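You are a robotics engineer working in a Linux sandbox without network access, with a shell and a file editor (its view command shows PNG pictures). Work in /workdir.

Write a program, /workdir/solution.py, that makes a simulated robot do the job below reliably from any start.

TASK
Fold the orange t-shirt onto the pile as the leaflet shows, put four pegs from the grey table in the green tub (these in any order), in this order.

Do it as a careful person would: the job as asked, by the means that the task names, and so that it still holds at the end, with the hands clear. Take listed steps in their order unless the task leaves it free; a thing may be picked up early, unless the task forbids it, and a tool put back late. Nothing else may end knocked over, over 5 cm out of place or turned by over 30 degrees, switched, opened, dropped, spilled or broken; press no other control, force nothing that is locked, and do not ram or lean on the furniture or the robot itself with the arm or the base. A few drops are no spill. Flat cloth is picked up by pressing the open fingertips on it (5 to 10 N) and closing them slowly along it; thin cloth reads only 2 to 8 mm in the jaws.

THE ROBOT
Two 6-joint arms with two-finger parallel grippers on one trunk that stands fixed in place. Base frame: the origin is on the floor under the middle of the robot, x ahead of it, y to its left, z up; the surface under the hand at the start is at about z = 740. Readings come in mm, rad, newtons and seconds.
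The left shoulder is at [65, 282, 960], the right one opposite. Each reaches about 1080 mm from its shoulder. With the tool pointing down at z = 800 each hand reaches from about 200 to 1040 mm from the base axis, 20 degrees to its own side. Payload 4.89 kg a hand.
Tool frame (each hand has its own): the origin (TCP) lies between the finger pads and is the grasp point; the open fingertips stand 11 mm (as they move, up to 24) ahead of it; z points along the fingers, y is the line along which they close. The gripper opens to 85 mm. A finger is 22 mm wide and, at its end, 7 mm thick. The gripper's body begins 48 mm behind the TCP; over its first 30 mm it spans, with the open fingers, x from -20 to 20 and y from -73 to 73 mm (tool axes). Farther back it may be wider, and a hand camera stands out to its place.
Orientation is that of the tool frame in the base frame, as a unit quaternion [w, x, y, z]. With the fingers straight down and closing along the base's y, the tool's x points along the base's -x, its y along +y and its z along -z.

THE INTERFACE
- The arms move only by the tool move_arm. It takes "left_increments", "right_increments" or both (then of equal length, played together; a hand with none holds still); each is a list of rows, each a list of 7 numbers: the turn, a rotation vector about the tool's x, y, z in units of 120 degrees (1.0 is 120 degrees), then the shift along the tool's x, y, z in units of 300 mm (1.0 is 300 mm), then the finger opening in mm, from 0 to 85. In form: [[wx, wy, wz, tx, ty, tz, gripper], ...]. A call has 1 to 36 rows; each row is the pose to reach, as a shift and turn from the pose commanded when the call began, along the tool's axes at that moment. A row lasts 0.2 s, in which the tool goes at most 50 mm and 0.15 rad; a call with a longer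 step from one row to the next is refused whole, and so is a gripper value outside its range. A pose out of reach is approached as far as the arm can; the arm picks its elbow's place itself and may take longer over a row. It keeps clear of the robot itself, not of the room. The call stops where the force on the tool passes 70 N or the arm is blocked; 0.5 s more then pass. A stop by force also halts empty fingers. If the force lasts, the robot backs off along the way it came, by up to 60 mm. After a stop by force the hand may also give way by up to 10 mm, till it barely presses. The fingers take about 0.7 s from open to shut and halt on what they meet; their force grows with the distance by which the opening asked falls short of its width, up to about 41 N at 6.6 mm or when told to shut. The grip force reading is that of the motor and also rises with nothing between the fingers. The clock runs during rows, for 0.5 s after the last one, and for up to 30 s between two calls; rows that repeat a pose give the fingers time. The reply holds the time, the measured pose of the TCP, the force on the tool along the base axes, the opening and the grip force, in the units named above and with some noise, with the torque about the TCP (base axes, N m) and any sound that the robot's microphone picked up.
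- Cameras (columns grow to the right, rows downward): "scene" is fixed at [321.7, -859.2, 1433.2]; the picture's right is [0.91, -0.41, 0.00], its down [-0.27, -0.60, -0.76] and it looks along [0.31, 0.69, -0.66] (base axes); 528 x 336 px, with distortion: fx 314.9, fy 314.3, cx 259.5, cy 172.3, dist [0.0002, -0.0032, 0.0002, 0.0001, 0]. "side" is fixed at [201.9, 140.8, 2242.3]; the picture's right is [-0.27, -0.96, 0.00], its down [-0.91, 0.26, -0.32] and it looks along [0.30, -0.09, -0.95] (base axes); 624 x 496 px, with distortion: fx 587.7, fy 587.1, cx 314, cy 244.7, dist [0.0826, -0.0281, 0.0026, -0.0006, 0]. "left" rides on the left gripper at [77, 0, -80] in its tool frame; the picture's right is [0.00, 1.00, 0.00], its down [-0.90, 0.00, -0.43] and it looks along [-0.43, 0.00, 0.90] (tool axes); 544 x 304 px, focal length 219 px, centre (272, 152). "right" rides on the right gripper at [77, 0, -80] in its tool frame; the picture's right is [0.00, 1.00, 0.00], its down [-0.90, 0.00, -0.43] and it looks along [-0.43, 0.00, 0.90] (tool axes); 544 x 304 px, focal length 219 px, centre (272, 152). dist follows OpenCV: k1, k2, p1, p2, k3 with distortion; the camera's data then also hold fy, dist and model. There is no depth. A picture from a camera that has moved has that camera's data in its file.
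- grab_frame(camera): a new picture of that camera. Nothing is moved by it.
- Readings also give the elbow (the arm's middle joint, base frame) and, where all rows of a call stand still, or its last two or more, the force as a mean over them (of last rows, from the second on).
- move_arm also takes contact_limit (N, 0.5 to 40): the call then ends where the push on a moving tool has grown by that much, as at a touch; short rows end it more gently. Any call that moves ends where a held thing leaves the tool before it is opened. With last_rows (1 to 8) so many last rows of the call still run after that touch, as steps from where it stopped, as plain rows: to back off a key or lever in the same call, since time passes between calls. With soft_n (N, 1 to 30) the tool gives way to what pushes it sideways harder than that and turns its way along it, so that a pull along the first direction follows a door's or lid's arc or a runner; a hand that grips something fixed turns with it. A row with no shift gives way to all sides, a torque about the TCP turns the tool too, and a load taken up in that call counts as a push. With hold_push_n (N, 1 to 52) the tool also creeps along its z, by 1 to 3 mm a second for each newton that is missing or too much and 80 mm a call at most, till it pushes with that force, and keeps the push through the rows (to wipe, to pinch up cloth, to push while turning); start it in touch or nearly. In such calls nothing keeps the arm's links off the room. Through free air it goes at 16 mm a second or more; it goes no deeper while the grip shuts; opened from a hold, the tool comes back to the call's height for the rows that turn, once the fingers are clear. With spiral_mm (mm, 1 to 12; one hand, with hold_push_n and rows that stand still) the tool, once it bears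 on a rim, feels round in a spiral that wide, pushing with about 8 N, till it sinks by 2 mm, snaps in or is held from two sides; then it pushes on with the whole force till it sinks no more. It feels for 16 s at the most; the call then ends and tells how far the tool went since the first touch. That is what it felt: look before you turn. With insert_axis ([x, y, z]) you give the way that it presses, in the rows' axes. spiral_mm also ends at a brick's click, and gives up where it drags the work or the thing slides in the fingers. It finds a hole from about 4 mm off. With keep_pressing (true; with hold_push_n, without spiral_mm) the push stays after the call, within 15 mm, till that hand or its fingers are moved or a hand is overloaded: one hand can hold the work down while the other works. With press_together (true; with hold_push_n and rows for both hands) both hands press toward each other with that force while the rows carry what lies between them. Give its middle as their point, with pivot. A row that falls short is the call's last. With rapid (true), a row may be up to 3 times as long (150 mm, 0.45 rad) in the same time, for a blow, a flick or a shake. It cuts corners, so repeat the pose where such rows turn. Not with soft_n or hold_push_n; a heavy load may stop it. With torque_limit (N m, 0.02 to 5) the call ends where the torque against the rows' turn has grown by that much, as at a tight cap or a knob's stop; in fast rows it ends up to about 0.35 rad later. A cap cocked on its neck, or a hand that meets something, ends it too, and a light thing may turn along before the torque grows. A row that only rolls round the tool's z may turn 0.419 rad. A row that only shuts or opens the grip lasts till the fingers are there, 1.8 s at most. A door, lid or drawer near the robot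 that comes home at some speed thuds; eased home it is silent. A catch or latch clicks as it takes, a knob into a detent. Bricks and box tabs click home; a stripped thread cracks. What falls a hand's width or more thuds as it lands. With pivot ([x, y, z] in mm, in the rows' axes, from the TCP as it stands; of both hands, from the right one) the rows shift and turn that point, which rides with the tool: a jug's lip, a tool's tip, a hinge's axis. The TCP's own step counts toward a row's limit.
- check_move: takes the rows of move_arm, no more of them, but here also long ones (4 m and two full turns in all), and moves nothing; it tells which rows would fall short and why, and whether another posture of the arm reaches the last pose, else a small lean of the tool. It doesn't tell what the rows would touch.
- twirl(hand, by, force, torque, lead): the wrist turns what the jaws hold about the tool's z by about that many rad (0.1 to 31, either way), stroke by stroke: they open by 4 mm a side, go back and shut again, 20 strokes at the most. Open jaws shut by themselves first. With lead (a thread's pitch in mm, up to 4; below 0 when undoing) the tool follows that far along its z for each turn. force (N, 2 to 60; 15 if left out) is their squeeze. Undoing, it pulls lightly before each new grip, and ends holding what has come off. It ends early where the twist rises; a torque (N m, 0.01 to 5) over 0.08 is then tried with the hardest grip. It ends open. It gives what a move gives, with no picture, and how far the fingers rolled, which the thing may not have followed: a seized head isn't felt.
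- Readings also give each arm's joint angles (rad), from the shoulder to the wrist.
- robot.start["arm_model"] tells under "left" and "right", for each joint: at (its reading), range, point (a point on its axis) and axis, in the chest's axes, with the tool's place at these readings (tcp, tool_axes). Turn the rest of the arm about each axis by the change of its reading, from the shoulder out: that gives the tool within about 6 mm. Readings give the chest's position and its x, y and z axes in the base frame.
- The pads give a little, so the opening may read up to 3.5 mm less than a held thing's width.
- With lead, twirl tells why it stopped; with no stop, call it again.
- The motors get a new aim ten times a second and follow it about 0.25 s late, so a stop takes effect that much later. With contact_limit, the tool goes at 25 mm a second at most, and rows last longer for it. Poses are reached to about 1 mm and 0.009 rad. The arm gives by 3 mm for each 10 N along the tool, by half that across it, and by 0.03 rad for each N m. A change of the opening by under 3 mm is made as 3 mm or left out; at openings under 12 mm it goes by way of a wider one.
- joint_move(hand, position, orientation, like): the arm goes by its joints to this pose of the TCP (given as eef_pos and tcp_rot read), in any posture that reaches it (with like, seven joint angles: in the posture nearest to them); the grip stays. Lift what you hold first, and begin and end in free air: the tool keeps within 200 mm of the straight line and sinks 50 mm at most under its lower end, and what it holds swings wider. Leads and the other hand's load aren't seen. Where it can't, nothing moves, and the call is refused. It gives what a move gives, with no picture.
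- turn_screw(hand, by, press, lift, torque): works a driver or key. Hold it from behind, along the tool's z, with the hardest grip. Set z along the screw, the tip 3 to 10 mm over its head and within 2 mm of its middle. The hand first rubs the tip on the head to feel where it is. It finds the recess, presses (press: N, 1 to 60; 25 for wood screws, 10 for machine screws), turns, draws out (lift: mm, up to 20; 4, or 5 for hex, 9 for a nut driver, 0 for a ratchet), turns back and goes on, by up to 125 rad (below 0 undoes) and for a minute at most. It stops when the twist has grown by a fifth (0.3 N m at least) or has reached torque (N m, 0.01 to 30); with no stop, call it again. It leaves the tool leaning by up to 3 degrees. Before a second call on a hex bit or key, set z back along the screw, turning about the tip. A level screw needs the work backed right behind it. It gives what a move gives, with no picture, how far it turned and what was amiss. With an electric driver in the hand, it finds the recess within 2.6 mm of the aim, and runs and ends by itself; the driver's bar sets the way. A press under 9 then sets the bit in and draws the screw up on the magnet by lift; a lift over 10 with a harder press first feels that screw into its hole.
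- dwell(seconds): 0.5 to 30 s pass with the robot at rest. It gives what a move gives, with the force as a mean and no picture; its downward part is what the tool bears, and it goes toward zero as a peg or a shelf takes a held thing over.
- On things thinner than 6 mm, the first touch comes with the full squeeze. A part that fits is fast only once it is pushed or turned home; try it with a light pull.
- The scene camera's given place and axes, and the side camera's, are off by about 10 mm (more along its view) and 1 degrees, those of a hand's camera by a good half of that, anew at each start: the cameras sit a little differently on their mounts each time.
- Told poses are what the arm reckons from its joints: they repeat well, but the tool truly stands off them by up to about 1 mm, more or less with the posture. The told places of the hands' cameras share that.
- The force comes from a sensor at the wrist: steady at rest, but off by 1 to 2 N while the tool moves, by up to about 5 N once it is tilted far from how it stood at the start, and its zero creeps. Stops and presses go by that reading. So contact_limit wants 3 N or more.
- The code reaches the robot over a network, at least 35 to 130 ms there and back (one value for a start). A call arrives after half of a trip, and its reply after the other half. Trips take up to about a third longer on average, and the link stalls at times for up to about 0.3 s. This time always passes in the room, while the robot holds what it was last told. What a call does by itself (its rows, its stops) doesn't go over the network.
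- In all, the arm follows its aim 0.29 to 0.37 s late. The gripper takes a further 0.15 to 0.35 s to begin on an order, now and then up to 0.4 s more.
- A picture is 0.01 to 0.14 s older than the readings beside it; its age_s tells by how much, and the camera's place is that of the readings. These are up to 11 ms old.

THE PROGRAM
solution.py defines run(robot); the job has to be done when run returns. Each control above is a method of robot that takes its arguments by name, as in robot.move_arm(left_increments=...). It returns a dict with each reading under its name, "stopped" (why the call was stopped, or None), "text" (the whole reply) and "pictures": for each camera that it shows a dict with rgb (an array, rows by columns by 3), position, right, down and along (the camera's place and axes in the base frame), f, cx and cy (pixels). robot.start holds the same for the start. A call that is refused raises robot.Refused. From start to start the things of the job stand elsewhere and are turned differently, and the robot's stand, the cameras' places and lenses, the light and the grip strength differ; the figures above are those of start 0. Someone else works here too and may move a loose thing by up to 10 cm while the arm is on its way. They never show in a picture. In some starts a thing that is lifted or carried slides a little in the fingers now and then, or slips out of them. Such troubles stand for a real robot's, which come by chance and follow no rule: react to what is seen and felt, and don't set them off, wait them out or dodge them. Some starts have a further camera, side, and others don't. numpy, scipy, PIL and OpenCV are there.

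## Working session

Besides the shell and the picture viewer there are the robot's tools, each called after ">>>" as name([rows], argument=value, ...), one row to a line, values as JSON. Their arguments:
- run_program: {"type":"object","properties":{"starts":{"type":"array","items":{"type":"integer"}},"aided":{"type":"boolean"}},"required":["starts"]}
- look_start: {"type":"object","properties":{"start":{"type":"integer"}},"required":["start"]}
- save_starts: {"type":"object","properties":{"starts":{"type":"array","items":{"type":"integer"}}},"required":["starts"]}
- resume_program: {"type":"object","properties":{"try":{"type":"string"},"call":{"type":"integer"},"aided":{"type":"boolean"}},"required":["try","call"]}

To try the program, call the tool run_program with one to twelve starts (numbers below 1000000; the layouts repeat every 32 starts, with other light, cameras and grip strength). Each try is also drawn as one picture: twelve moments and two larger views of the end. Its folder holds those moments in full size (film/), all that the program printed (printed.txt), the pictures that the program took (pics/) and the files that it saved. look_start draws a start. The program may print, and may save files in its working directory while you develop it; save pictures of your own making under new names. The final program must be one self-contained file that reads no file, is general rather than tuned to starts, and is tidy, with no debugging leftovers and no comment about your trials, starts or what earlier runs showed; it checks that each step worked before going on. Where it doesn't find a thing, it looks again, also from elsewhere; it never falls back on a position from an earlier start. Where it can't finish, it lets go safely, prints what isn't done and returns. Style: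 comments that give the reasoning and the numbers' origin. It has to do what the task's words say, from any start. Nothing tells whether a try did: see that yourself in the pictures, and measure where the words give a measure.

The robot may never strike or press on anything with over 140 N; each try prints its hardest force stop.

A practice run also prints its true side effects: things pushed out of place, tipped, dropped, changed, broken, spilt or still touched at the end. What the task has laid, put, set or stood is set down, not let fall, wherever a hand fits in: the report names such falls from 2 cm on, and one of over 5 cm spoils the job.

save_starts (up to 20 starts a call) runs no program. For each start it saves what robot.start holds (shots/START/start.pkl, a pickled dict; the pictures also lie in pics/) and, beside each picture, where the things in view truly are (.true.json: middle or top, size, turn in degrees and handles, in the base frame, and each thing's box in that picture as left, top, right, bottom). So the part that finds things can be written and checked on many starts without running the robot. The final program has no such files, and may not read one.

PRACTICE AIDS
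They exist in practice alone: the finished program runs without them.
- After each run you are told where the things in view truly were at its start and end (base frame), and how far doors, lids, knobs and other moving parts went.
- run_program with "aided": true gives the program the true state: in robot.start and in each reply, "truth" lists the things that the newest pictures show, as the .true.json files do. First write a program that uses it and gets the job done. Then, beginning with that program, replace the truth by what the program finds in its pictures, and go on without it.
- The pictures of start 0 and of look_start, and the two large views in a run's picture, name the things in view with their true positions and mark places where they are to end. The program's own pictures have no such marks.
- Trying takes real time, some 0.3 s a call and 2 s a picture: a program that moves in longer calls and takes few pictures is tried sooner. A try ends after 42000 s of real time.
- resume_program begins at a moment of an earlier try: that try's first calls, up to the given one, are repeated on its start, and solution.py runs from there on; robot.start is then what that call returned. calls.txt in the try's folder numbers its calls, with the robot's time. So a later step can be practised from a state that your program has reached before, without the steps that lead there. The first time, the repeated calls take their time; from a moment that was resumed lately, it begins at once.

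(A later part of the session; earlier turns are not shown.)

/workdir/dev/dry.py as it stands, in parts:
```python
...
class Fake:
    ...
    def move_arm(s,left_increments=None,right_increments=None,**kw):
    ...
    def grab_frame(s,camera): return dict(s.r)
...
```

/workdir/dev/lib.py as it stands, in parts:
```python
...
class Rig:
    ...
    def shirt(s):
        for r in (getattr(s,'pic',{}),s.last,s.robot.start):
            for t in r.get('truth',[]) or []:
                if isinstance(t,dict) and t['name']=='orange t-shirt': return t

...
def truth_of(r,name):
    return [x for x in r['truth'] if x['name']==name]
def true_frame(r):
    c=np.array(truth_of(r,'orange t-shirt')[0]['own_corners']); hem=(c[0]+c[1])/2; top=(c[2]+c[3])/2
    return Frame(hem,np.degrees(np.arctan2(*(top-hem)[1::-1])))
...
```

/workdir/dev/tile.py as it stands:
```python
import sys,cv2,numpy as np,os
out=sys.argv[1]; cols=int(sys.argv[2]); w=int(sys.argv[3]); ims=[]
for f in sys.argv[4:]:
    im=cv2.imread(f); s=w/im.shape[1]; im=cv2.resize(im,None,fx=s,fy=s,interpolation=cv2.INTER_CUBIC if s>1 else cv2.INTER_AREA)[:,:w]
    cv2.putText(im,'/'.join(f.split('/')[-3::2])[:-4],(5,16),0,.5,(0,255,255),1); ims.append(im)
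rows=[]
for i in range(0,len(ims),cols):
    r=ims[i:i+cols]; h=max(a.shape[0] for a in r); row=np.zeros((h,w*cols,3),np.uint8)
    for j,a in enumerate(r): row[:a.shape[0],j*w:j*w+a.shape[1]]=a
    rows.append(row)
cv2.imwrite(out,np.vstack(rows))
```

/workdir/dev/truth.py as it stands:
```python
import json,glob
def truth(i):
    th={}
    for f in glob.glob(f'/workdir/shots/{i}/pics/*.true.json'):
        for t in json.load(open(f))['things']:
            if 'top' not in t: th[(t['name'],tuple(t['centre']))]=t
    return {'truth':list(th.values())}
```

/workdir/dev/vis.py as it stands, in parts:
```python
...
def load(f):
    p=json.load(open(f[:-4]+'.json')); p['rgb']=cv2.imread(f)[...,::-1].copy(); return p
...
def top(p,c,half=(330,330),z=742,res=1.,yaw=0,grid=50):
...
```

View /workdir/start0/pics/000_scene.png

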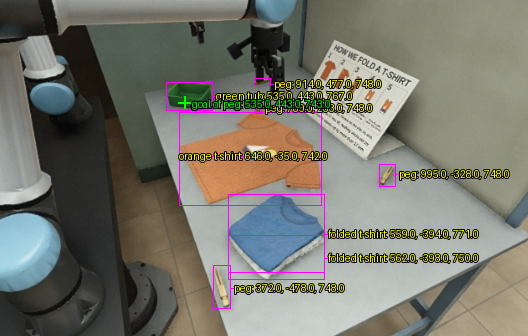

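View /workdir/start0/pics/000_side.png

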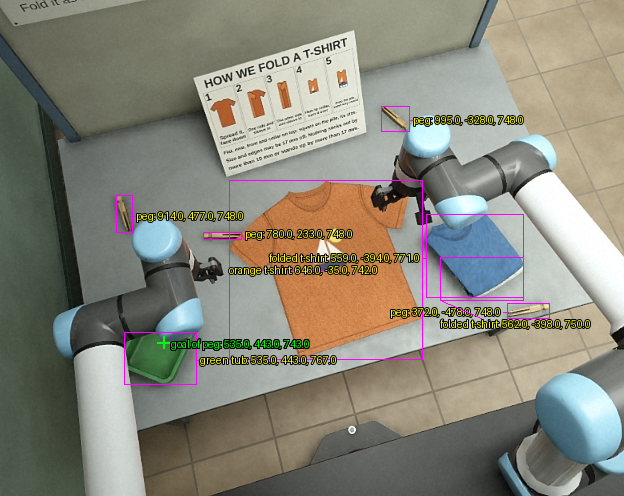

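```bash
cd /workdir; ls shots | sort -n | tr '\n' ' '; cat > /tmp/lay.py <<'E'
import sys; sys.path[:0]=['dev']
from truth import truth
import lib, numpy as np, pickle
for i in range(32):
    T=truth(i); F=lib.true_frame(T); st=pickle.load(open(f'shots/{i}/start.pkl','rb'))
    L=lambda p:tuple(int(x) for x in np.round((F.M.T@(np.array(p)-F.o))[:2]))
    pile=max(lib.truth_of(T,'folded t-shirt'),key=lambda t:t['centre'][2]); tub=lib.truth_of(T,'green tub')[0]
    print(i,'hem',np.round(F.o[:2]).astype(int),round(F.yaw),'pile',L(pile['centre']),round(pile['yaw']+90-F.yaw),'tub',L(tub['centre']),round(tub['yaw']-F.yaw),'pegs',[(*L(p['centre']),round(p['yaw']-F.yaw)) for p in lib.truth_of(T,'peg')],'side' in st['pictures'])
print(set(t['name'] for i in range(32) for t in truth(i)['truth']))
print(truth(0)['truth'])
E
python /tmp/lay.py; cat dev/vis.py
```

```text
0 1 2 3 4 5 6 7 8 9 10 11 12 13 14 15 16 17 18 19 20 21 22 23 24 25 26 27 28 29 30 31 0 hem [416 -45] 2 pile (130, -354) 15 tub (138, 483) 141 pegs [(568, -305, 28), (519, 502, -176), (375, 264, -108), (-60, -431, 85)] True
1 hem [ 290 -142] 3 pile (111, -410) 6 tub (194, 417) 49 pegs [(246, 600, -26), (486, 309, 167), (633, -433, -17), (398, -363, -165)] True
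2 hem [282  -2] 0 pile (138, -456) -9 tub (180, 430) 17 pegs [(377, -368, 27), (473, 525, 157), (661, 392, 10), (381, -512, 87)] True
3 hem [413  -7] 3 pile (144, -412) -5 tub (136, 382) -112 pegs [(417, -437, -176), (329, 427, -143), (425, -358, 124), (562, 398, 92)] True
4 hem [440 -42] 3 pile (177, -417) -1 tub (178, 475) 63 pegs [(432, -269, -65), (241, -600, 10), (604, 364, 57), (470, 532, -71)] True
5 hem [458 -42] 3 pile (135, -409) 22 tub (196, 391) -16 pegs [(404, -548, -167), (462, 302, 149), (432, 450, 170), (473, -424, -120)] True
6 hem [232 -56] 3 pile (167, -417) 5 tub (180, 315) -31 pegs [(442, 455, 77), (688, -376, -172), (720, 316, -13), (546, -387, -125)] True
7 hem [440 -42] 3 pile (123, -376) 6 tub (251, 418) -96 pegs [(495, -550, 36), (455, -385, -39), (459, 241, -164), (391, 380, -28)] True
8 hem [372 -16] 3 pile (142, -435) -11 tub (142, 349) -164 pegs [(542, -360, -159), (670, 234, -156), (435, -514, -124), (451, 344, -89)] True
9 hem [440   8] 3 pile (135, -355) 0 tub (201, 515) 43 pegs [(302, -346, 86), (480, 444, -122), (509, -375, -43), (551, 284, -121)] True
10 hem [440 -42] 3 pile (125, -380) -13 tub (139, 298) -79 pegs [(509, -300, -118), (542, -512, -22), (226, 564, 80), (498, 423, 166)] True
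11 hem [ 240 -242] 3 pile (111, -453) -15 tub (231, 412) 156 pegs [(662, 290, -159), (100, 467, 98), (489, -584, -112), (370, -584, 67)] True
12 hem [390   8] 3 pile (144, -369) 0 tub (435, 359) 142 pegs [(454, -452, 13), (376, -297, 171), (539, 64, -102), (227, 560, -134)] True
13 hem [340   8] 3 pile (175, -367) 2 tub (121, 474) -3 pegs [(616, -495, -83), (370, -499, -123), (605, 473, 12), (338, 356, -34)] True
14 hem [420 -22] 6 pile (57, -416) 5 tub (304, 388) -11 pegs [(632, 277, -25), (448, -380, 52), (342, -416, 84), (81, 468, 156)] True
15 hem [456 -10] 1 pile (93, -331) 1 tub (56, 483) -97 pegs [(460, -493, 33), (359, -409, -22), (444, 444, 15), (568, 290, -159)] True
16 hem [447  73] 4 pile (188, -393) 18 tub (188, 470) -105 pegs [(402, -582, -164), (482, 380, 10), (65, -601, 58), (352, 374, -133)] True
17 hem [390 -42] 3 pile (139, -377) 1 tub (205, 389) 168 pegs [(534, 518, -85), (516, -446, 28), (249, -562, -46), (341, 480, 98)] True
18 hem [440   8] 3 pile (216, -426) 13 tub (141, 391) -80 pegs [(291, 568, 28), (415, -612, 16), (423, 267, -142), (649, -414, 48)] True
19 hem [372  18] 2 pile (180, -374) 3 tub (142, 370) -127 pegs [(118, -580, -51), (575, -554, 6), (625, 351, 133), (392, 385, 159)] True
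20 hem [373  53] 3 pile (138, -349) 7 tub (226, 472) 120 pegs [(590, 266, -163), (534, -489, -179), (78, -560, -66), (467, 344, 106)] True
21 hem [505  34] 2 pile (94, -395) 2 tub (128, 340) 65 pegs [(355, 410, 50), (401, -487, 99), (298, -508, -85), (455, 329, -89)] True
22 hem [400  -6] -2 pile (152, -415) 18 tub (157, 349) 175 pegs [(568, 431, 66), (382, -428, -149), (197, -608, -161), (372, 489, -38)] True
23 hem [490  58] 3 pile (138, -374) 2 tub (172, 300) -183 pegs [(92, -569, 92), (435, 352, -74), (429, -549, -119), (274, 568, 5)] True
import numpy as np, cv2, json
def load(f):
    p=json.load(open(f[:-4]+'.json')); p['rgb']=cv2.imread(f)[...,::-1].copy(); return p
def project(p,X):
    d=X-np.array(p['position']); z=d@np.array(p['along']); z=np.where(z>1,z,np.nan)
    x=d@np.array(p['right'])/z; y=d@np.array(p['down'])/z
    if 'dist' in p:
        k1,k2,p1,p2,k3=p['dist']; r=x*x+y*y; k=1+r*(k1+r*(k2+r*k3))
        x,y=x*k+2*p1*x*y+p2*(r+2*x*x), y*k+p1*(r+2*y*y)+2*p2*x*y
    return np.nan_to_num(p['f']*x+p['cx']-.5,nan=-1e3),np.nan_to_num(p.get('fy',p['f'])*y+p['cy']-.5,nan=-1e3)
def top(p,c,half=(330,330),z=742,res=1.,yaw=0,grid=50):
    a=np.arange(half[0],-half[0],-res); b=np.arange(half[1],-half[1],-res)
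    A,B=np.meshgrid(a,b,indexing='ij'); cs,sn=np.cos(np.radians(yaw)),np.sin(np.radians(yaw))
    X=np.stack([c[0]+A*cs-B*sn,c[1]+A*sn+B*cs,A*0+z],-1)
    u,v=project(p,X); im=cv2.remap(p['rgb'][...,::-1].copy(),u.astype('f'),v.astype('f'),cv2.INTER_CUBIC)
    if grid:
        for i in range(-10,11):
            for j in range(-10,11):
                cv2.drawMarker(im,(int((half[1]-j*grid)/res),int((half[0]-i*grid)/res)),(255,255,0) if i or j else (0,0,255),cv2.MARKER_CROSS,5,1)
    return imTraceback (most recent call last):
  File "/tmp/lay.py", line 7, in <module>
    pile=max(lib.truth_of(T,'folded t-shirt'),key=lambda t:t['centre'][2]); tub=lib.truth_of(T,'green tub')[0]
ValueError: max() iterable argument is empty
```

```bash
cd /workdir; cat > /tmp/lay.py <<'E'
import sys; sys.path[:0]=['dev']
from truth import truth
import lib, numpy as np, pickle
for i in range(24,32):
    T=truth(i); F=lib.true_frame(T); st=pickle.load(open(f'shots/{i}/start.pkl','rb'))
    L=lambda p:tuple(int(x) for x in np.round((F.M.T@(np.array(p)-F.o))[:2]))
    pile=sorted(lib.truth_of(T,'folded t-shirt'),key=lambda t:-t['centre'][2])[:1]; tub=lib.truth_of(T,'green tub')[:1]
    print(i,'hem',np.round(F.o[:2]).astype(int),round(F.yaw),'pile',[(L(p['centre']),round(p['yaw']+90-F.yaw)) for p in pile],'tub',[(L(t['centre']),round(t['yaw']-F.yaw)) for t in tub],'pegs',[(*L(p['centre']),round(p['yaw']-F.yaw)) for p in lib.truth_of(T,'peg')],'side' in st['pictures'])
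print(set(t['name'] for i in range(32) for t in truth(i)['truth']))
print(truth(0)['truth'])
E
python /tmp/lay.py; ls shots/24/pics; python dev/tile.py /tmp/a.png 2 620 shots/24/pics/*scene.png shots/24/pics/*side.png shots/24/pics/*left.png shots/24/pics/*right.png
```

```text
24 hem [480 136] -1 pile [] tub [((200, 343), 53)] pegs [(485, -476, 46), (407, 394, -38), (603, -431, -142), (355, 520, -61)] True
25 hem [288 100] 0 pile [((190, -465), 12)] tub [((127, 478), -139)] pegs [(492, -336, 121), (345, 365, -34), (602, 421, 144), (276, -653, -5)] True
26 hem [425 -35] 1 pile [((257, -435), -17)] tub [((446, 376), -172)] pegs [(106, 441, 103), (485, -331, -106), (173, 259, -180), (547, -545, 174)] True
27 hem [391  34] 3 pile [((104, -391), 10)] tub [((185, 489), -127)] pegs [(389, -503, 38), (146, -581, 47), (519, 359, 96), (538, 161, -101)] True
28 hem [390  58] 3 pile [((112, -373), -11)] tub [((223, 382), 26)] pegs [(79, 530, -170), (336, -301, -20), (28, 388, -82), (463, -278, -62)] True
29 hem [340 -42] 3 pile [((209, -398), 4)] tub [((87, 371), -14)] pegs [(652, -276, -33), (474, 372, -108), (544, -391, -86), (346, 293, -168)] True
30 hem [410  16] 3 pile [((168, -387), -6)] tub [((182, 326), -10)] pegs [(299, 495, -61), (107, -577, 33), (566, -393, 124), (539, 525, -168)] True
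31 hem [459 -45] 5 pile [((192, -412), -29)] tub [((183, 502), 82)] pegs [(340, 433, 60), (406, -339, -88), (488, 504, 15), (475, -452, -60)] True
{'folded t-shirt', 'green tub', 'orange t-shirt', 'leaflet', 'peg'}
[{'name': 'orange t-shirt', 'centre': [646.0, -35.0, 742.0], 'corners': [[771.0, -281.0, 744.0], [750.0, 218.0, 750.0], [408.0, 121.0, 742.0], [423.0, -211.0, 742.0]], 'top_z': 760.0, 'own_corners': [[408.0, 121.0, 742.0], [423.0, -211.0, 742.0], [771.0, -281.0, 744.0], [750.0, 218.0, 750.0]], 'lies_open': 1.0, 'neck': [848.0, -26.0, 742.0], 'box': [0, 0, 236, 219]}, {'name': 'peg', 'centre': [995.0, -328.0, 748.0], 'size': [107.0, 16.0, 16.0], 'yaw': 30.0, 'tilt': 0, 'foot_top_z': [740.0, 756.0], 'box': [10, 243, 53, 272]}, {'name': 'peg', 'centre': [914.0, 477.0, 748.0], 'size': [107.0, 16.0, 16.0], 'yaw': -174.0, 'tilt': 0, 'foot_top_z': [740.0, 756.0], 'box': [341, 217, 350, 254]}, {'name': 'peg', 'centre': [780.0, 233.0, 748.0], 'size': [107.0, 16.0, 16.0], 'yaw': -106.0, 'tilt': 0, 'foot_top_z': [740.0, 756.0], 'box': [217, 183, 266, 200]}, {'name': 'peg', 'centre': [372.0, -478.0, 748.0], 'size': [107.0, 16.0, 16.0], 'yaw': 87.0, 'tilt': 0, 'foot_top_z': [740.0, 756.0]}, {'name': 'green tub', 'centre': [535.0, 443.0, 767.0], 'size': [160.0, 130.0, 55.0], 'yaw': 143.0, 'tilt': 0, 'foot_top_z': [740.0, 795.0], 'box': [299, 0, 441, 137]}, {'name': 'folded t-shirt', 'centre': [559.0, -394.0, 771.0], 'size': [189.0, 229.0, 21.0], 'yaw': -73.0, 'tilt': 0, 'foot_top_z': [761.0, 782.0]}, {'name': 'folded t-shirt', 'centre': [562.0, -398.0, 750.0], 'size': [189.0, 229.0, 21.0], 'yaw': -75.0, 'tilt': 0, 'foot_top_z': [738.0, 762.0]}]
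000_left.json
000_left.png
000_left.true.json
000_right.json
000_right.png
000_right.true.json
000_scene.json
000_scene.png
000_scene.true.json
000_side.json
000_side.png
000_side.true.json
```

View /tmp/a.png

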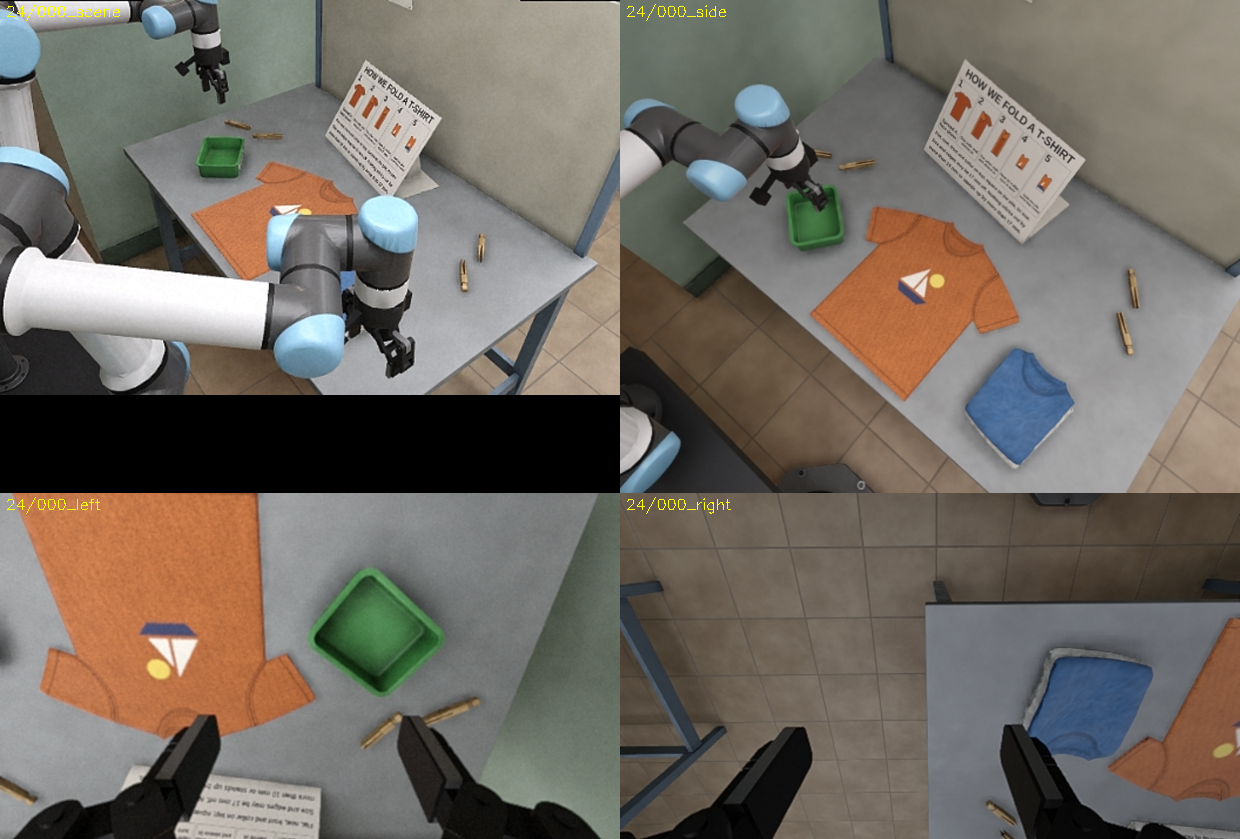

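```bash
cd /workdir; cat > dev/truth.py <<'E'
import json,glob
def truth(i):
    th={}
    for f in glob.glob(f'/workdir/shots/{i}/pics/*.true.json'):
        for t in json.load(open(f))['things']:
            if 'centre' in t: th[(t['name'],tuple(t['centre']))]=t
    return {'truth':list(th.values())}
E
python - <<'E'
import json,glob
for f in glob.glob('/workdir/shots/24/pics/*.true.json'):
    for t in json.load(open(f))['things']:
        if t['name'] in('folded t-shirt','leaflet'): print(f[-20:],t)
E
cat > /tmp/w.py <<'E'
import sys; sys.path[:0]=['dev']
from vis import *
ims=[]
for i,z in ((24,740),(24,0),(1,740),(1,0),(28,740),(28,0)):
    p=load(f'shots/{i}/pics/000_side.png'); im=top(p,(600,200),(900,1200),z=z,res=4.,grid=200); cv2.putText(im,f'{i} z={z}',(5,20),0,.7,(0,255,255),2); ims.append(im)
cv2.imwrite('/tmp/a.png',np.vstack([np.hstack(ims[i:i+2]) for i in range(0,6,2)]))
E
python /tmp/w.py
```

```text
(no output)
```

View /tmp/a.png

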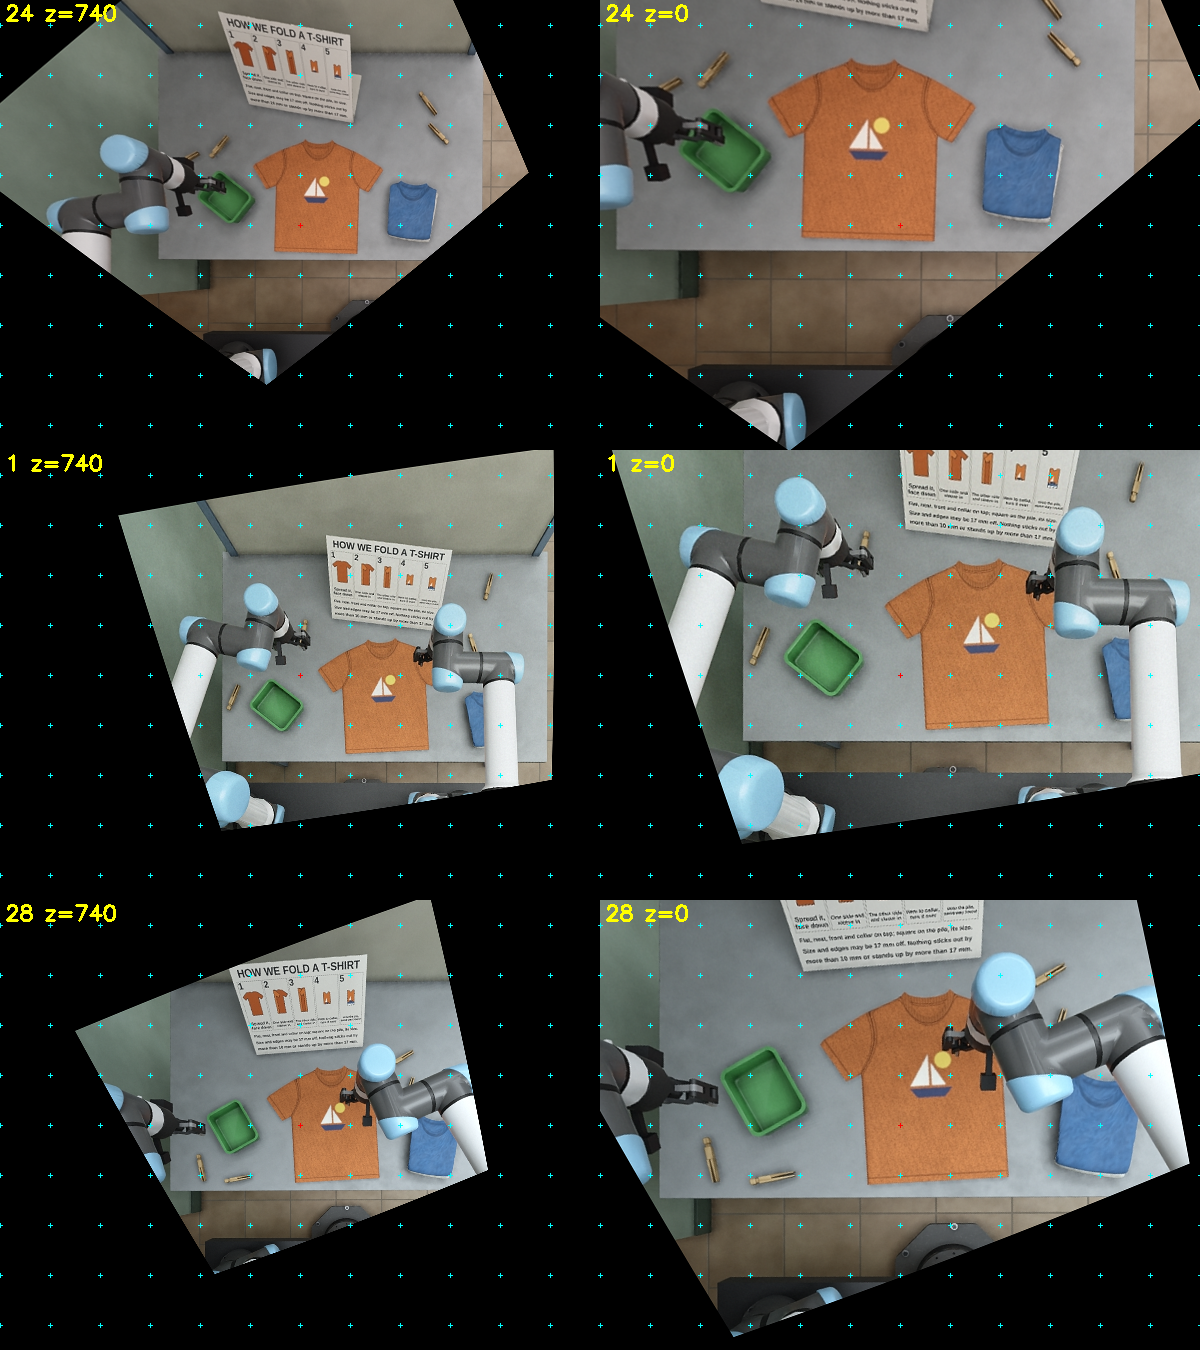

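```bash
cd /workdir; cat > src/a_base.py <<'E'
"""Fold the orange t-shirt onto the pile as the leaflet shows, then put the pegs in the tub.

Lengths are in mm and angles in degrees. Every place is measured in pictures just before it is
used; the constants are sizes of the robot and of the things, not places.
"""
from collections import namedtuple
from itertools import product

import cv2
import numpy as np
from scipy.optimize import least_squares
from scipy.spatial import cKDTree
from scipy.spatial.transform import Rotation

HANDS = ("left", "right")
SIDE = {"left": 1, "right": -1}
TABLE = 740.0
UP = np.array([0.0, 0.0, 1.0])


class Trouble(Exception):
    """A step did not work out."""


# ------------------------------------------------------------------------------------ geometry

def vec(*values):
    return np.array(values, float)


def unit(v):
    return v / np.linalg.norm(v)


def turn(axis, degrees):
    return Rotation.from_rotvec(unit(axis) * np.radians(degrees)).as_matrix()


def heading(v):
    return np.degrees(np.arctan2(v[1], v[0]))


def level(point, z):
    """The point moved up or down to z above the table."""
    return vec(point[0], point[1], TABLE + z)


class Frame:
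    """A place on the table with a direction: a runs along u, b to the left, z up from the top."""

    def __init__(self, origin, yaw):
        self.origin, self.yaw = level(origin, 0), yaw
        self.axes = turn(UP, yaw)
        self.u, self.v = self.axes[:, 0], self.axes[:, 1]

    def at(self, a, b, z=0.0):
        return self.origin + np.stack(np.broadcast_arrays(a, b, z), -1) @ self.axes.T

    def local(self, points):
        return (points - self.origin) @ self.axes

    def moved(self, a=0.0, b=0.0, yaw=0.0):
        return Frame(self.at(a, b), (self.yaw + yaw + 180) % 360 - 180)


def outline_of(right, left=None):
    """A counter-clockwise outline from its halves, each listed as (a, |b|) with rising a."""
    return np.array([(a, -b) for a, b in right] + (left or right)[::-1], float)


def rim_points(outline, step):
    """Points about `step` apart along an outline, and the outward normals there."""
    points, normals = [], []
    for p, q in zip(outline, np.roll(outline, -1, axis=0)):
        count = int(round(np.linalg.norm(q - p) / step))
        for k in range(count):
            points.append(p + (q - p) * (k + 0.5) / count)
            normals.append(unit(q - p)[::-1] * (1, -1))
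    return np.array(points), np.array(normals)


def depth_in(outline, frame, points):
    """How far each point lies within the outline placed at `frame` (below 0: outside)."""
    shape = outline.astype("f")
    return np.array([cv2.pointPolygonTest(shape, (float(a), float(b)), True)
                     for a, b, _ in frame.local(points)])


def block(outline, frame, height):
    """Points on the sides and the top of an upright thing with this outline."""
    rim = rim_points(outline, 8)[0]
    return np.vstack([frame.at(*rim.T, z) for z in np.linspace(0, height, int(height / 8) + 1)]
                     + [frame.at(*rim.T * share, height) for share in (0.25, 0.5, 0.75)])


# -------------------------------------------------------------------------------------- things
# Sizes as measured in pictures from above. The shirt's a runs from the back of the neck to the
# hem. After the collar come shoulder, upper sleeve, its tip, end of the cuff, armpit and hem.

SHIRT_LENGTH, SHIRT_HALF, COLLAR_TIP = 433, 166, -15
PILE_LENGTH, PILE_HALF, PILE_TOP = 229, 94.5, 42
COLLAR = [(0, 0), (-3, 30), (COLLAR_TIP, 53), (-3, 66)]
SLEEVE_TIP, CUFF_END = (92, 260), (187, 204)
OPEN_SIDE = COLLAR + [(24, 135), (51, 190), SLEEVE_TIP, CUFF_END, (171, SHIRT_HALF),
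                      (SHIRT_LENGTH, SHIRT_HALF)]
FOLDED_SIDE = COLLAR + [(8, PILE_HALF), (SHIRT_LENGTH, PILE_HALF)]
SHIRT, STRIP = outline_of(OPEN_SIDE), outline_of(FOLDED_SIDE)
PACKET = outline_of(FOLDED_SIDE[:-1] + [(PILE_LENGTH + COLLAR_TIP, PILE_HALF)])
# The others lie about their middles. The pile's a runs toward its collar, and its outline is
# that of the top shirt's rounded rim, 8 mm under the top.
PILE = outline_of([(-109, 0), (-108, 40), (-104, 76), (-90, 85), (-20, 88), (86, 88), (97, 64),
                   (106, 50), (97.5, 28), (95, 0)])
TUB, TUB_TOP = outline_of([(-85.5, 56), (-71, 70.5), (71, 70.5), (85.5, 56)]), 55
PEG, PEG_TOP = outline_of([(-53.5, 8), (53.5, 8)]), 16
# The leaflet's face leans back by 27 degrees; a row of orange drawings runs across it.
LEAFLET_HALF, LEAFLET_TOP, LEAFLET_DEPTH, LEAFLET_SLOPE, DRAWINGS = 210, 265, 193, 0.51, 165
E
cat > src/b_see.py <<'E'


# -------------------------------------------------------------------------------------- seeing

CAMERA = vec(77, 0, -80)
CAMERA_AXES = np.array([[0, 1, 0], [-0.902, 0, -0.432], [-0.432, 0, 0.902]]).T


def fingertip(opening):
    """How far the fingertips stand ahead of the TCP: 11 mm open, 24 mm shut, on an arc."""
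    return np.sqrt(57.15 ** 2 - (opening / 2 - 5.5) ** 2) - 32.55


class View:
    """One picture. A hand's camera comes with that hand's opening, as the fingers hide a part."""

    def __init__(self, picture, opening=None, mount=np.zeros(6)):
        self.picture, self.opening = picture, opening
        self.remount(mount)
        rgb = cv2.GaussianBlur(np.asarray(picture["rgb"], np.float32), (0, 0), 0.6) + 6
        # The grey table fills much of every picture and tells the camera's colour cast.
        tint = rgb / rgb.mean(2, keepdims=True)
        grey = (np.abs(tint - 1).max(2) < 0.13) & (rgb.mean(2) > 70)
        if grey.mean() > 0.03:
            rgb /= np.median(tint[grey], 0)
        r, g, b = np.moveaxis(rgb / (rgb.mean(2, keepdims=True) + 10), 2, 0)
        # Each score is about 1 on its thing and about 0 on the table.
        self.score = {"orange": (r - g) / 0.47,
                      "blue": np.minimum(b - g, g - r) / 0.24,
                      "green": np.minimum(g - r, g - b) / 0.42,
                      "wood": np.minimum((r - b) / 0.40, (g - b) / 0.22)}

    def remount(self, mount):
        """Corrects the told camera place by a turn vector (rad) and a shift in its own axes."""
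        told = np.array([self.picture[k] for k in ("right", "down", "along")], float).T
        self.axes = told @ Rotation.from_rotvec(mount[:3]).as_matrix()
        self.place = vec(*self.picture["position"]) + told @ mount[3:]
        self.tool_axes = told @ CAMERA_AXES.T
        self.tcp = vec(*self.picture["position"]) - self.tool_axes @ CAMERA

    def pixels(self, points):
        p = self.picture
        x, y, z = np.moveaxis((points - self.place) @ self.axes, -1, 0)
        x, y = np.where(z > 1, (x, y) / np.maximum(z, 1), 9.0).clip(-2, 2)
        if p.get("dist") is not None:
            k1, k2, p1, p2, k3 = p["dist"]
            r = x * x + y * y
            k = 1 + r * (k1 + r * (k2 + r * k3))
            x, y = (x * k + 2 * p1 * x * y + p2 * (r + 2 * x * x),
                    y * k + 2 * p2 * x * y + p1 * (r + 2 * y * y))
        return p["f"] * x + p["cx"] - 0.5, (p.get("fy") or p["f"]) * y + p["cy"] - 0.5

    def sample(self, colour, points):
        """The colour's score at points (rows, columns, 3); NaN where the camera can't see."""
        u, v = self.pixels(points)
        value = cv2.remap(self.score[colour], u.astype("f"), v.astype("f"), cv2.INTER_LINEAR,
                          borderMode=cv2.BORDER_CONSTANT, borderValue=np.nan)
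        if self.opening is not None:
            # Where the line of sight passes the level of the fingertips, the fingers (22 mm wide)
            # and their links hide what lies outside the opening; 7 mm are allowed for the mount.
            eye = (self.place - self.tcp) @ self.tool_axes
            ray = (points - self.place) @ self.tool_axes
            hit = eye + ray * ((fingertip(self.opening) - eye[2]) / np.maximum(ray[..., 2:], 1))
            value[(hit[..., 0] < 11 + 7) & (np.abs(hit[..., 1]) > self.opening / 2 - 7)] = np.nan
        return value


def seen(views, colour, points):
    """The least score among the views: what stands high is cut down to its footprint."""
    return np.fmin.reduce([view.sample(colour, points) for view in views])


def edges(views, colour, points, normals, span):
    """How far along each normal (within `span`) the colour ends; NaN where that isn't seen."""
    steps = np.arange(-span, span + 1.0)
    value = seen(views, colour, points[:, None] + normals[:, None] * steps[:, None])
    found = np.full(len(points), np.nan)
    for i, row in enumerate(value):
        ends = np.flatnonzero((row[:-1] >= 0.5) & (row[1:] < 0.5))
        if len(ends):
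            k = ends[-1]
            found[i] = steps[k] + (row[k] - 0.5) / (row[k] - row[k + 1])
    return found


def edge_offset(views, point, out, span):
    """How far along `out` the shirt's edge is from `point`, over a finger's width; else NaN."""
    points = point + np.cross(UP, out) * np.linspace(-10, 10, 9)[:, None]
    off = edges(views, "orange", points, np.tile(out, (9, 1)), span)
    return np.nanmedian(off) if np.isfinite(off).sum() >= 3 else np.nan


def patches(views, colour, z, step=3.0):
    """The patches of a colour at height z over all that the arms reach, largest first, each as
    the list of its grid points. Specks under 3 square cm are left out."""
    grid = Frame((0, 0), 0).at(np.arange(150, 1250, step)[:, None], np.arange(-1000, 1000, step), z)
    mask = (seen(views, colour, grid) > 0.5).astype(np.uint8)
    found = []
    for contour in cv2.findContours(mask, cv2.RETR_EXTERNAL, cv2.CHAIN_APPROX_SIMPLE)[0]:
        if cv2.contourArea(contour) * step ** 2 > 300:
            found.append(grid[cv2.drawContours(mask * 0, [contour], -1, 1, -1) > 0])
    return sorted(found, key=len, reverse=True)


def outline_offsets(views, colour, outline, frame, z, span):
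    """Rim points of the outline at `frame`, their normals, and how far off the seen edge is."""
    rim, normal = rim_points(outline, 12)
    points, normals = frame.at(*rim.T, z), normal @ frame.axes[:, :2].T
    return points, normals, edges(views, colour, points, normals, span)


def fit_outline(views, colour, outline, frame, z):
    """Moves `frame` onto the seen edges. Also gives the share of the rim that fits to 8 mm."""
    for span in (40, 20, 12):
        points, normals, off = outline_offsets(views, colour, outline, frame, z, span)
        ok = np.isfinite(off)
        if ok.sum() < 12:
            return frame, 0.0
        lever = np.cross(points - frame.origin, normals)[:, 2] * np.pi / 180
        effect = np.c_[normals @ frame.u, normals @ frame.v, lever][ok]
        fit = least_squares(lambda x: effect @ x - off[ok], np.zeros(3), loss="soft_l1", f_scale=2)
        frame = frame.moved(*fit.x)
    return frame, np.sum(np.abs(fit.fun) < 8) / len(off)


def find_outline(views, colour, outline, z):
    """Looks for a known outline on the colour's largest patches, turned every way. Gives the
    frame that fits best and the share of the rim that fits."""
    moments = cv2.moments(outline.astype("f"))
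    middle = moments["m10"] / moments["m00"]
    best, least = (None, 0.0), np.inf
    for patch, yaw in product(patches(views, colour, z)[:3], range(-180, 180, 30)):
        frame, share = fit_outline(views, colour, outline, Frame(patch.mean(0), yaw).moved(-middle), z)
        off = outline_offsets(views, colour, outline, frame, z, 12)[2]
        misfit = np.nan_to_num(np.abs(off), nan=12).mean()
        if misfit < least:
            best, least = (frame, share), misfit
    return best


def find_pegs(view):
    """Frames of the wooden sticks of a peg's size that show whole in this view."""
    pegs = []
    for patch in patches([view], "wood", PEG_TOP / 2, step=1.5):
        _, _, axes = np.linalg.svd((patch - patch.mean(0))[::len(patch) // 500 + 1], False)
        frame = Frame(patch.mean(0), heading(axes[0]))
        along = frame.local(patch)[:, 0]
        length = np.ptp(along)
        width = len(patch) * 1.5 ** 2 / length
        # Seen from aslant a peg looks larger. The shirt and the floor are redder than wood.
        wood, orange = (view.sample(c, patch[None, :9999]).mean() for c in ("wood", "orange"))
        if 92 < length < 130 and 7 < width < 28 and orange < 0.6 * wood:
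            pegs.append(frame.moved((along.max() + along.min()) / 2))
    return pegs


def find_leaflet(views, behind):
    """Frame at the middle of the leaflet's foot, from the row of drawings beyond `behind`."""
    row = [patch for patch in patches(views, "orange", DRAWINGS, step=2.0)
           if behind.local(patch)[:, 0].min() > 0]
    if len(row) < 4:
        return None
    middles = np.array([patch.mean(0) for patch in row])
    frame = Frame(middles.mean(0), -np.degrees(np.arctan(np.polyfit(*middles.T[1::-1], 1)[0])))
    across = frame.local(middles)[:, 1]
    return frame.moved(-DRAWINGS * LEAFLET_SLOPE, (across.max() + across.min()) / 2)


def calibrate(shots, frame):
    """Finds how each hand's camera sits on its mount, from (hand, view) pairs of the spread shirt.

    The told places are off by some 5 mm and half a degree, too much for pinching an edge. The
    outline must come to lie at one place in all views, whose heights and turns differ.
    """
    x = np.zeros(15)
    for span in (30, 12, 8):
        rays = []
        for hand, view in shots:
            points, normals, off = outline_offsets([view], "orange", SHIRT, frame, 1.5, span)
            ok = np.isfinite(off)
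            sight = (points[ok] + normals[ok] * off[ok, None] - view.place) @ view.axes
            rays.append((hand, view, sight, frame.local(points[ok]), normals[ok] @ frame.axes))

        def misses(x):
            moved, out = frame.moved(*x[:3]), [x[3:] / np.tile(np.repeat([0.01, 5], 3), 2)]
            for hand, view, sight, rim, normal in rays:
                view.remount(x[3:9] if hand == "left" else x[9:])
                ray = sight @ view.axes.T
                hit = view.place + ray * (TABLE + 1.5 - view.place[2]) / ray[:, 2:]
                out.append(np.sum((moved.local(hit) - rim) * normal, 1) / 1.5)
            return np.concatenate(out)

        x = least_squares(misses, x, loss="soft_l1", x_scale="jac").x
        misses(x)
        frame, x[:3] = frame.moved(*x[:3]), 0
    return frame, {"left": x[3:9], "right": x[9:]}
E
cat > src/c_arms.py <<'E'


# ---------------------------------------------------------------------------------------- arms

class Pose(namedtuple("Pose", "place axes opening")):
    """Place of the TCP, tool axes (as columns) and the opening asked."""

    @property
    def tip(self):
        return self.place + self.axes[:, 2] * fingertip(self.opening)


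def pose_at(tip, axes, opening=0.0):
    return Pose(tip - axes[:, 2] * fingertip(opening), axes, opening)


def upright(hand, closing, lean=0.0):
    """Tool axes with the fingers down, closing along `closing`; the wrist leans that way by `lean`.

    The camera goes toward the robot and the hand's own side, away from the other hand; this also
    keeps the last joint within its range.
    """
    y = closing if np.cross(UP, closing) @ vec(-1, 0.6 * SIDE[hand], 0) > 0 else -closing
    return turn(np.cross(UP, closing), lean) @ np.c_[np.cross(UP, y), y, -UP]


def shoulder(hand):
    return vec(60, 420 * SIDE[hand], 960)


def arm_plane(hand, pose):
    """The wrist's middle, the point before it that the arm has to reach, and the directions
    ahead and to the left of the arm's upright plane. The lengths are those of `arm_model`."""
    wrist = pose.place - 242 * pose.axes[:, 2]
    way = wrist - shoulder(hand)
    aside = np.degrees(np.arcsin(134 / max(134, np.hypot(*way[:2]))))
    ahead, left, _ = turn(UP, heading(way) + SIDE[hand] * aside).T
    return wrist, wrist - 100 * unit(np.cross(pose.axes[:, 2], left)), ahead, left


def spare_reach(hand, pose):
    """How far the arm is from being stretched out (817 mm) or folded onto itself (165 mm), less
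    a margin. It also has to stay 90 mm ahead of its first axis, or that would have to whirl."""
    _, knuckle, ahead, _ = arm_plane(hand, pose)
    out, up = (knuckle - shoulder(hand)) @ np.c_[ahead, UP]
    return min(802 - np.hypot(out, up), np.hypot(out, up) - 172, out - 90)


def aim(hand, tip, axes, opening=0.0, hinge=None):
    """The pose with the fingertips at `tip`, leaned no more than the arm's reach calls for:
    toward or away from the shoulder, or else about `hinge`. None if no lean helps."""
    hinge = np.cross(UP, shoulder(hand) - tip) if hinge is None else hinge
    for lean in sorted(range(-70, 71), key=abs):
        pose = pose_at(tip, turn(hinge, lean) @ axes, opening)
        if spare_reach(hand, pose) >= 0:
            return pose
    return None


def tilt(pose):
    return np.degrees(np.arccos(min(1, -pose.axes[2, 2])))


def arm_shape(hand, pose):
    """The arm as rows of balls: their middles and radii."""
    wrist, knuckle, ahead, left = arm_plane(hand, pose)
    base, out, (x, y, z) = shoulder(hand), SIDE[hand] * left, pose.axes.T
    far, high = (knuckle - base) @ np.c_[ahead, UP]
    span = np.clip(np.hypot(far, high), 40, 816)
    rise = np.arctan2(high, far) + np.arccos((425 ** 2 + span ** 2 - 392 ** 2) / (850 * span))
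    elbow, tcp = base + 425 * (ahead * np.cos(rise) + UP * np.sin(rise)), pose.place
    links = [(base - 138 * out, elbow - 138 * out, 56), (elbow - 150 * out, elbow - 20 * out, 60),
             (elbow - 7 * out, knuckle + 127 * out, 42), (knuckle + 142 * out, knuckle, 44),
             (knuckle, wrist, 44), (wrist - 15 * z, tcp - 100 * z, 44),
             (tcp - 80 * z, tcp - 85 * z + 77 * x, 24)]
    for s in (y, -y):
        pad = s * (pose.opening / 2 + 3)
        links += [(pose.tip + pad - 8 * z, tcp + pad - 20 * z, 9),
                  (tcp + pad + 6 * s - 28 * z, tcp + 50 * s - 68 * z, 16)]
    starts, ends, radii = (np.array(column) for column in zip(*links))
    middles = starts + (ends - starts) * np.linspace(0, 1, 10)[:, None, None]
    return middles.reshape(-1, 3), np.tile(radii, 10)


def gap(poses):
    """The least distance between the two arms; the robot itself doesn't mind it."""
    (p, r), (q, s) = (arm_shape(hand, poses[hand]) for hand in HANDS)
    return (np.linalg.norm(p[:, None] - q, axis=2) - r[:, None] - s).min()


def clearance(room, hand, pose):
    """The least distance between an arm and the points of `room`."""
    middles, radii = arm_shape(hand, pose)
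    return (room.query(middles)[0] - radii).min()


def steps(start, ways, speed=240):
    """Rows (hand: pose) that lead the hands from `start` through their ways' poses together."""
    rows = []
    for goals in zip(*ways.values()):
        legs = {hand: (start[hand], goal, Rotation.from_matrix(start[hand].axes.T @ goal.axes))
                for hand, goal in zip(ways, goals)}
        # A row lasts 0.2 s and may turn by 0.15 rad.
        count = int(1 + max(max(np.linalg.norm(q.place - p.place) / (0.2 * speed),
                                twist.magnitude() / 0.147) for p, q, twist in legs.values()))
        for f in np.arange(1, count + 1) / count:
            rows.append({hand: Pose(p.place + (q.place - p.place) * f,
                                    p.axes @ Rotation.from_rotvec(twist.as_rotvec() * f).as_matrix(),
                                    p.opening + (q.opening - p.opening) * f)
                         for hand, (p, q, twist) in legs.items()})
        start = rows[-1]
    return rows


class Arms:
    """Moves the hands by poses in the base frame and takes their cameras' pictures."""

    def __init__(self, robot):
        self.robot, self.reply = robot, robot.start
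        self.pose = {hand: self.measured(hand, 85.0) for hand in HANDS}
        self.mounts = {hand: np.zeros(6) for hand in HANDS}

    def measured(self, hand, opening):
        w, x, y, z = self.reply[hand + "_tcp_rot"]
        axes = Rotation.from_quat([x, y, z, w]).as_matrix()
        return Pose(vec(*self.reply[hand + "_eef_pos"]), axes, opening)

    def width(self, hand):
        return self.reply[hand + "_grip_width"]

    def increment(self, hand, pose):
        place, axes, _ = self.pose[hand]
        twist = Rotation.from_matrix(axes.T @ pose.axes).as_rotvec() / np.radians(120)
        return np.r_[twist, (pose.place - place) @ axes / 300, np.clip(pose.opening, 0, 85)].tolist()

    def go(self, ways, speed=240, **options):
        """Leads each hand through its list of poses. Only a call that feels may end elsewhere."""
        if any(pose is None for way in ways.values() for pose in way):
            raise Trouble("a place is out of reach")
        feels = "hold_push_n" in options or "contact_limit" in options
        for part in np.array_split(rows := steps(self.pose, ways, speed), -(-len(rows) // 36)):
            self.reply = self.robot.move_arm(**options, **{
                hand + "_increments": [self.increment(hand, row[hand]) for row in part]
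                for hand in ways})
            self.pose.update(part[-1])
            now = {hand: self.measured(hand, self.pose[hand].opening) for hand in ways}
            short = any(np.linalg.norm(now[h].place - self.pose[h].place) > 10 for h in ways)
            if feels or short or self.reply["stopped"]:
                self.pose.update(now)
                if not feels:
                    raise Trouble(f"a move ended early ({self.reply['stopped'] or 'fell short'})")

    def view(self, hand):
        """A picture from a hand that rests in free air. What it reads there is where it was told
        to be, so this also mends the reckoning after a touch."""
        self.reply = self.robot.grab_frame(camera=hand)
        self.pose[hand] = self.pose[hand]._replace(place=vec(*self.reply[hand + "_eef_pos"]))
        return View(self.reply["pictures"][hand], min(self.width(hand), 85), self.mounts[hand])

    def travel(self, goals, room, height, vias=()):
        """Takes hands to their goals with the fingertips at least `height` above the table.

        Of the ways tried (hands together or in turn, straight or by one of `vias`, low or over
        everything) it takes the shortest that keeps 25 mm from the other arm and from `room`.
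        """
        if None in goals.values():
            raise Trouble("a place is out of reach")

        def way(hand, z, via):
            start, goal = self.pose[hand], goals[hand]
            first, last = (level(pose.tip, max(z, pose.tip[2] - TABLE)) for pose in (start, goal))
            middle = (first + last) / 2 if via is None else level(via, z)
            half = Rotation.from_matrix([start.axes, goal.axes]).mean().as_matrix()
            return [aim(hand, first, start.axes, start.opening), aim(hand, middle, half, goal.opening),
                    aim(hand, last, goal.axes, goal.opening), goal]

        plans = []
        for z, via in product((height, LEAFLET_TOP + 50), (None, *vias)):
            ways = {hand: way(hand, z, via) for hand in goals}
            if all(pose is not None for poses in ways.values() for pose in poses):
                in_turn = [{hand: ways[hand]} for hand in goals]
                plans += [[ways]] + ([in_turn, in_turn[::-1]] if len(goals) > 1 else [])

        def rate(plan):
            poses, margins = dict(self.pose), []
            for ways in plan:
                for row in steps(poses, ways):
                    poses = {**poses, **row}
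                    margins.append(min(gap(poses), *(clearance(room, *item) for item in row.items()),
                                       *(spare_reach(*item) + 30 for item in row.items())))
            return np.sum(1 + np.maximum(0, 25 - np.array(margins))), min(margins), plan

        _, margin, plan = min(map(rate, plans), key=lambda r: r[0], default=(0, -np.inf, None))
        if margin < -10:
            raise Trouble("no free way for the arm")
        for ways in plan:
            self.go(ways)
E
```

```text
(no output)
```

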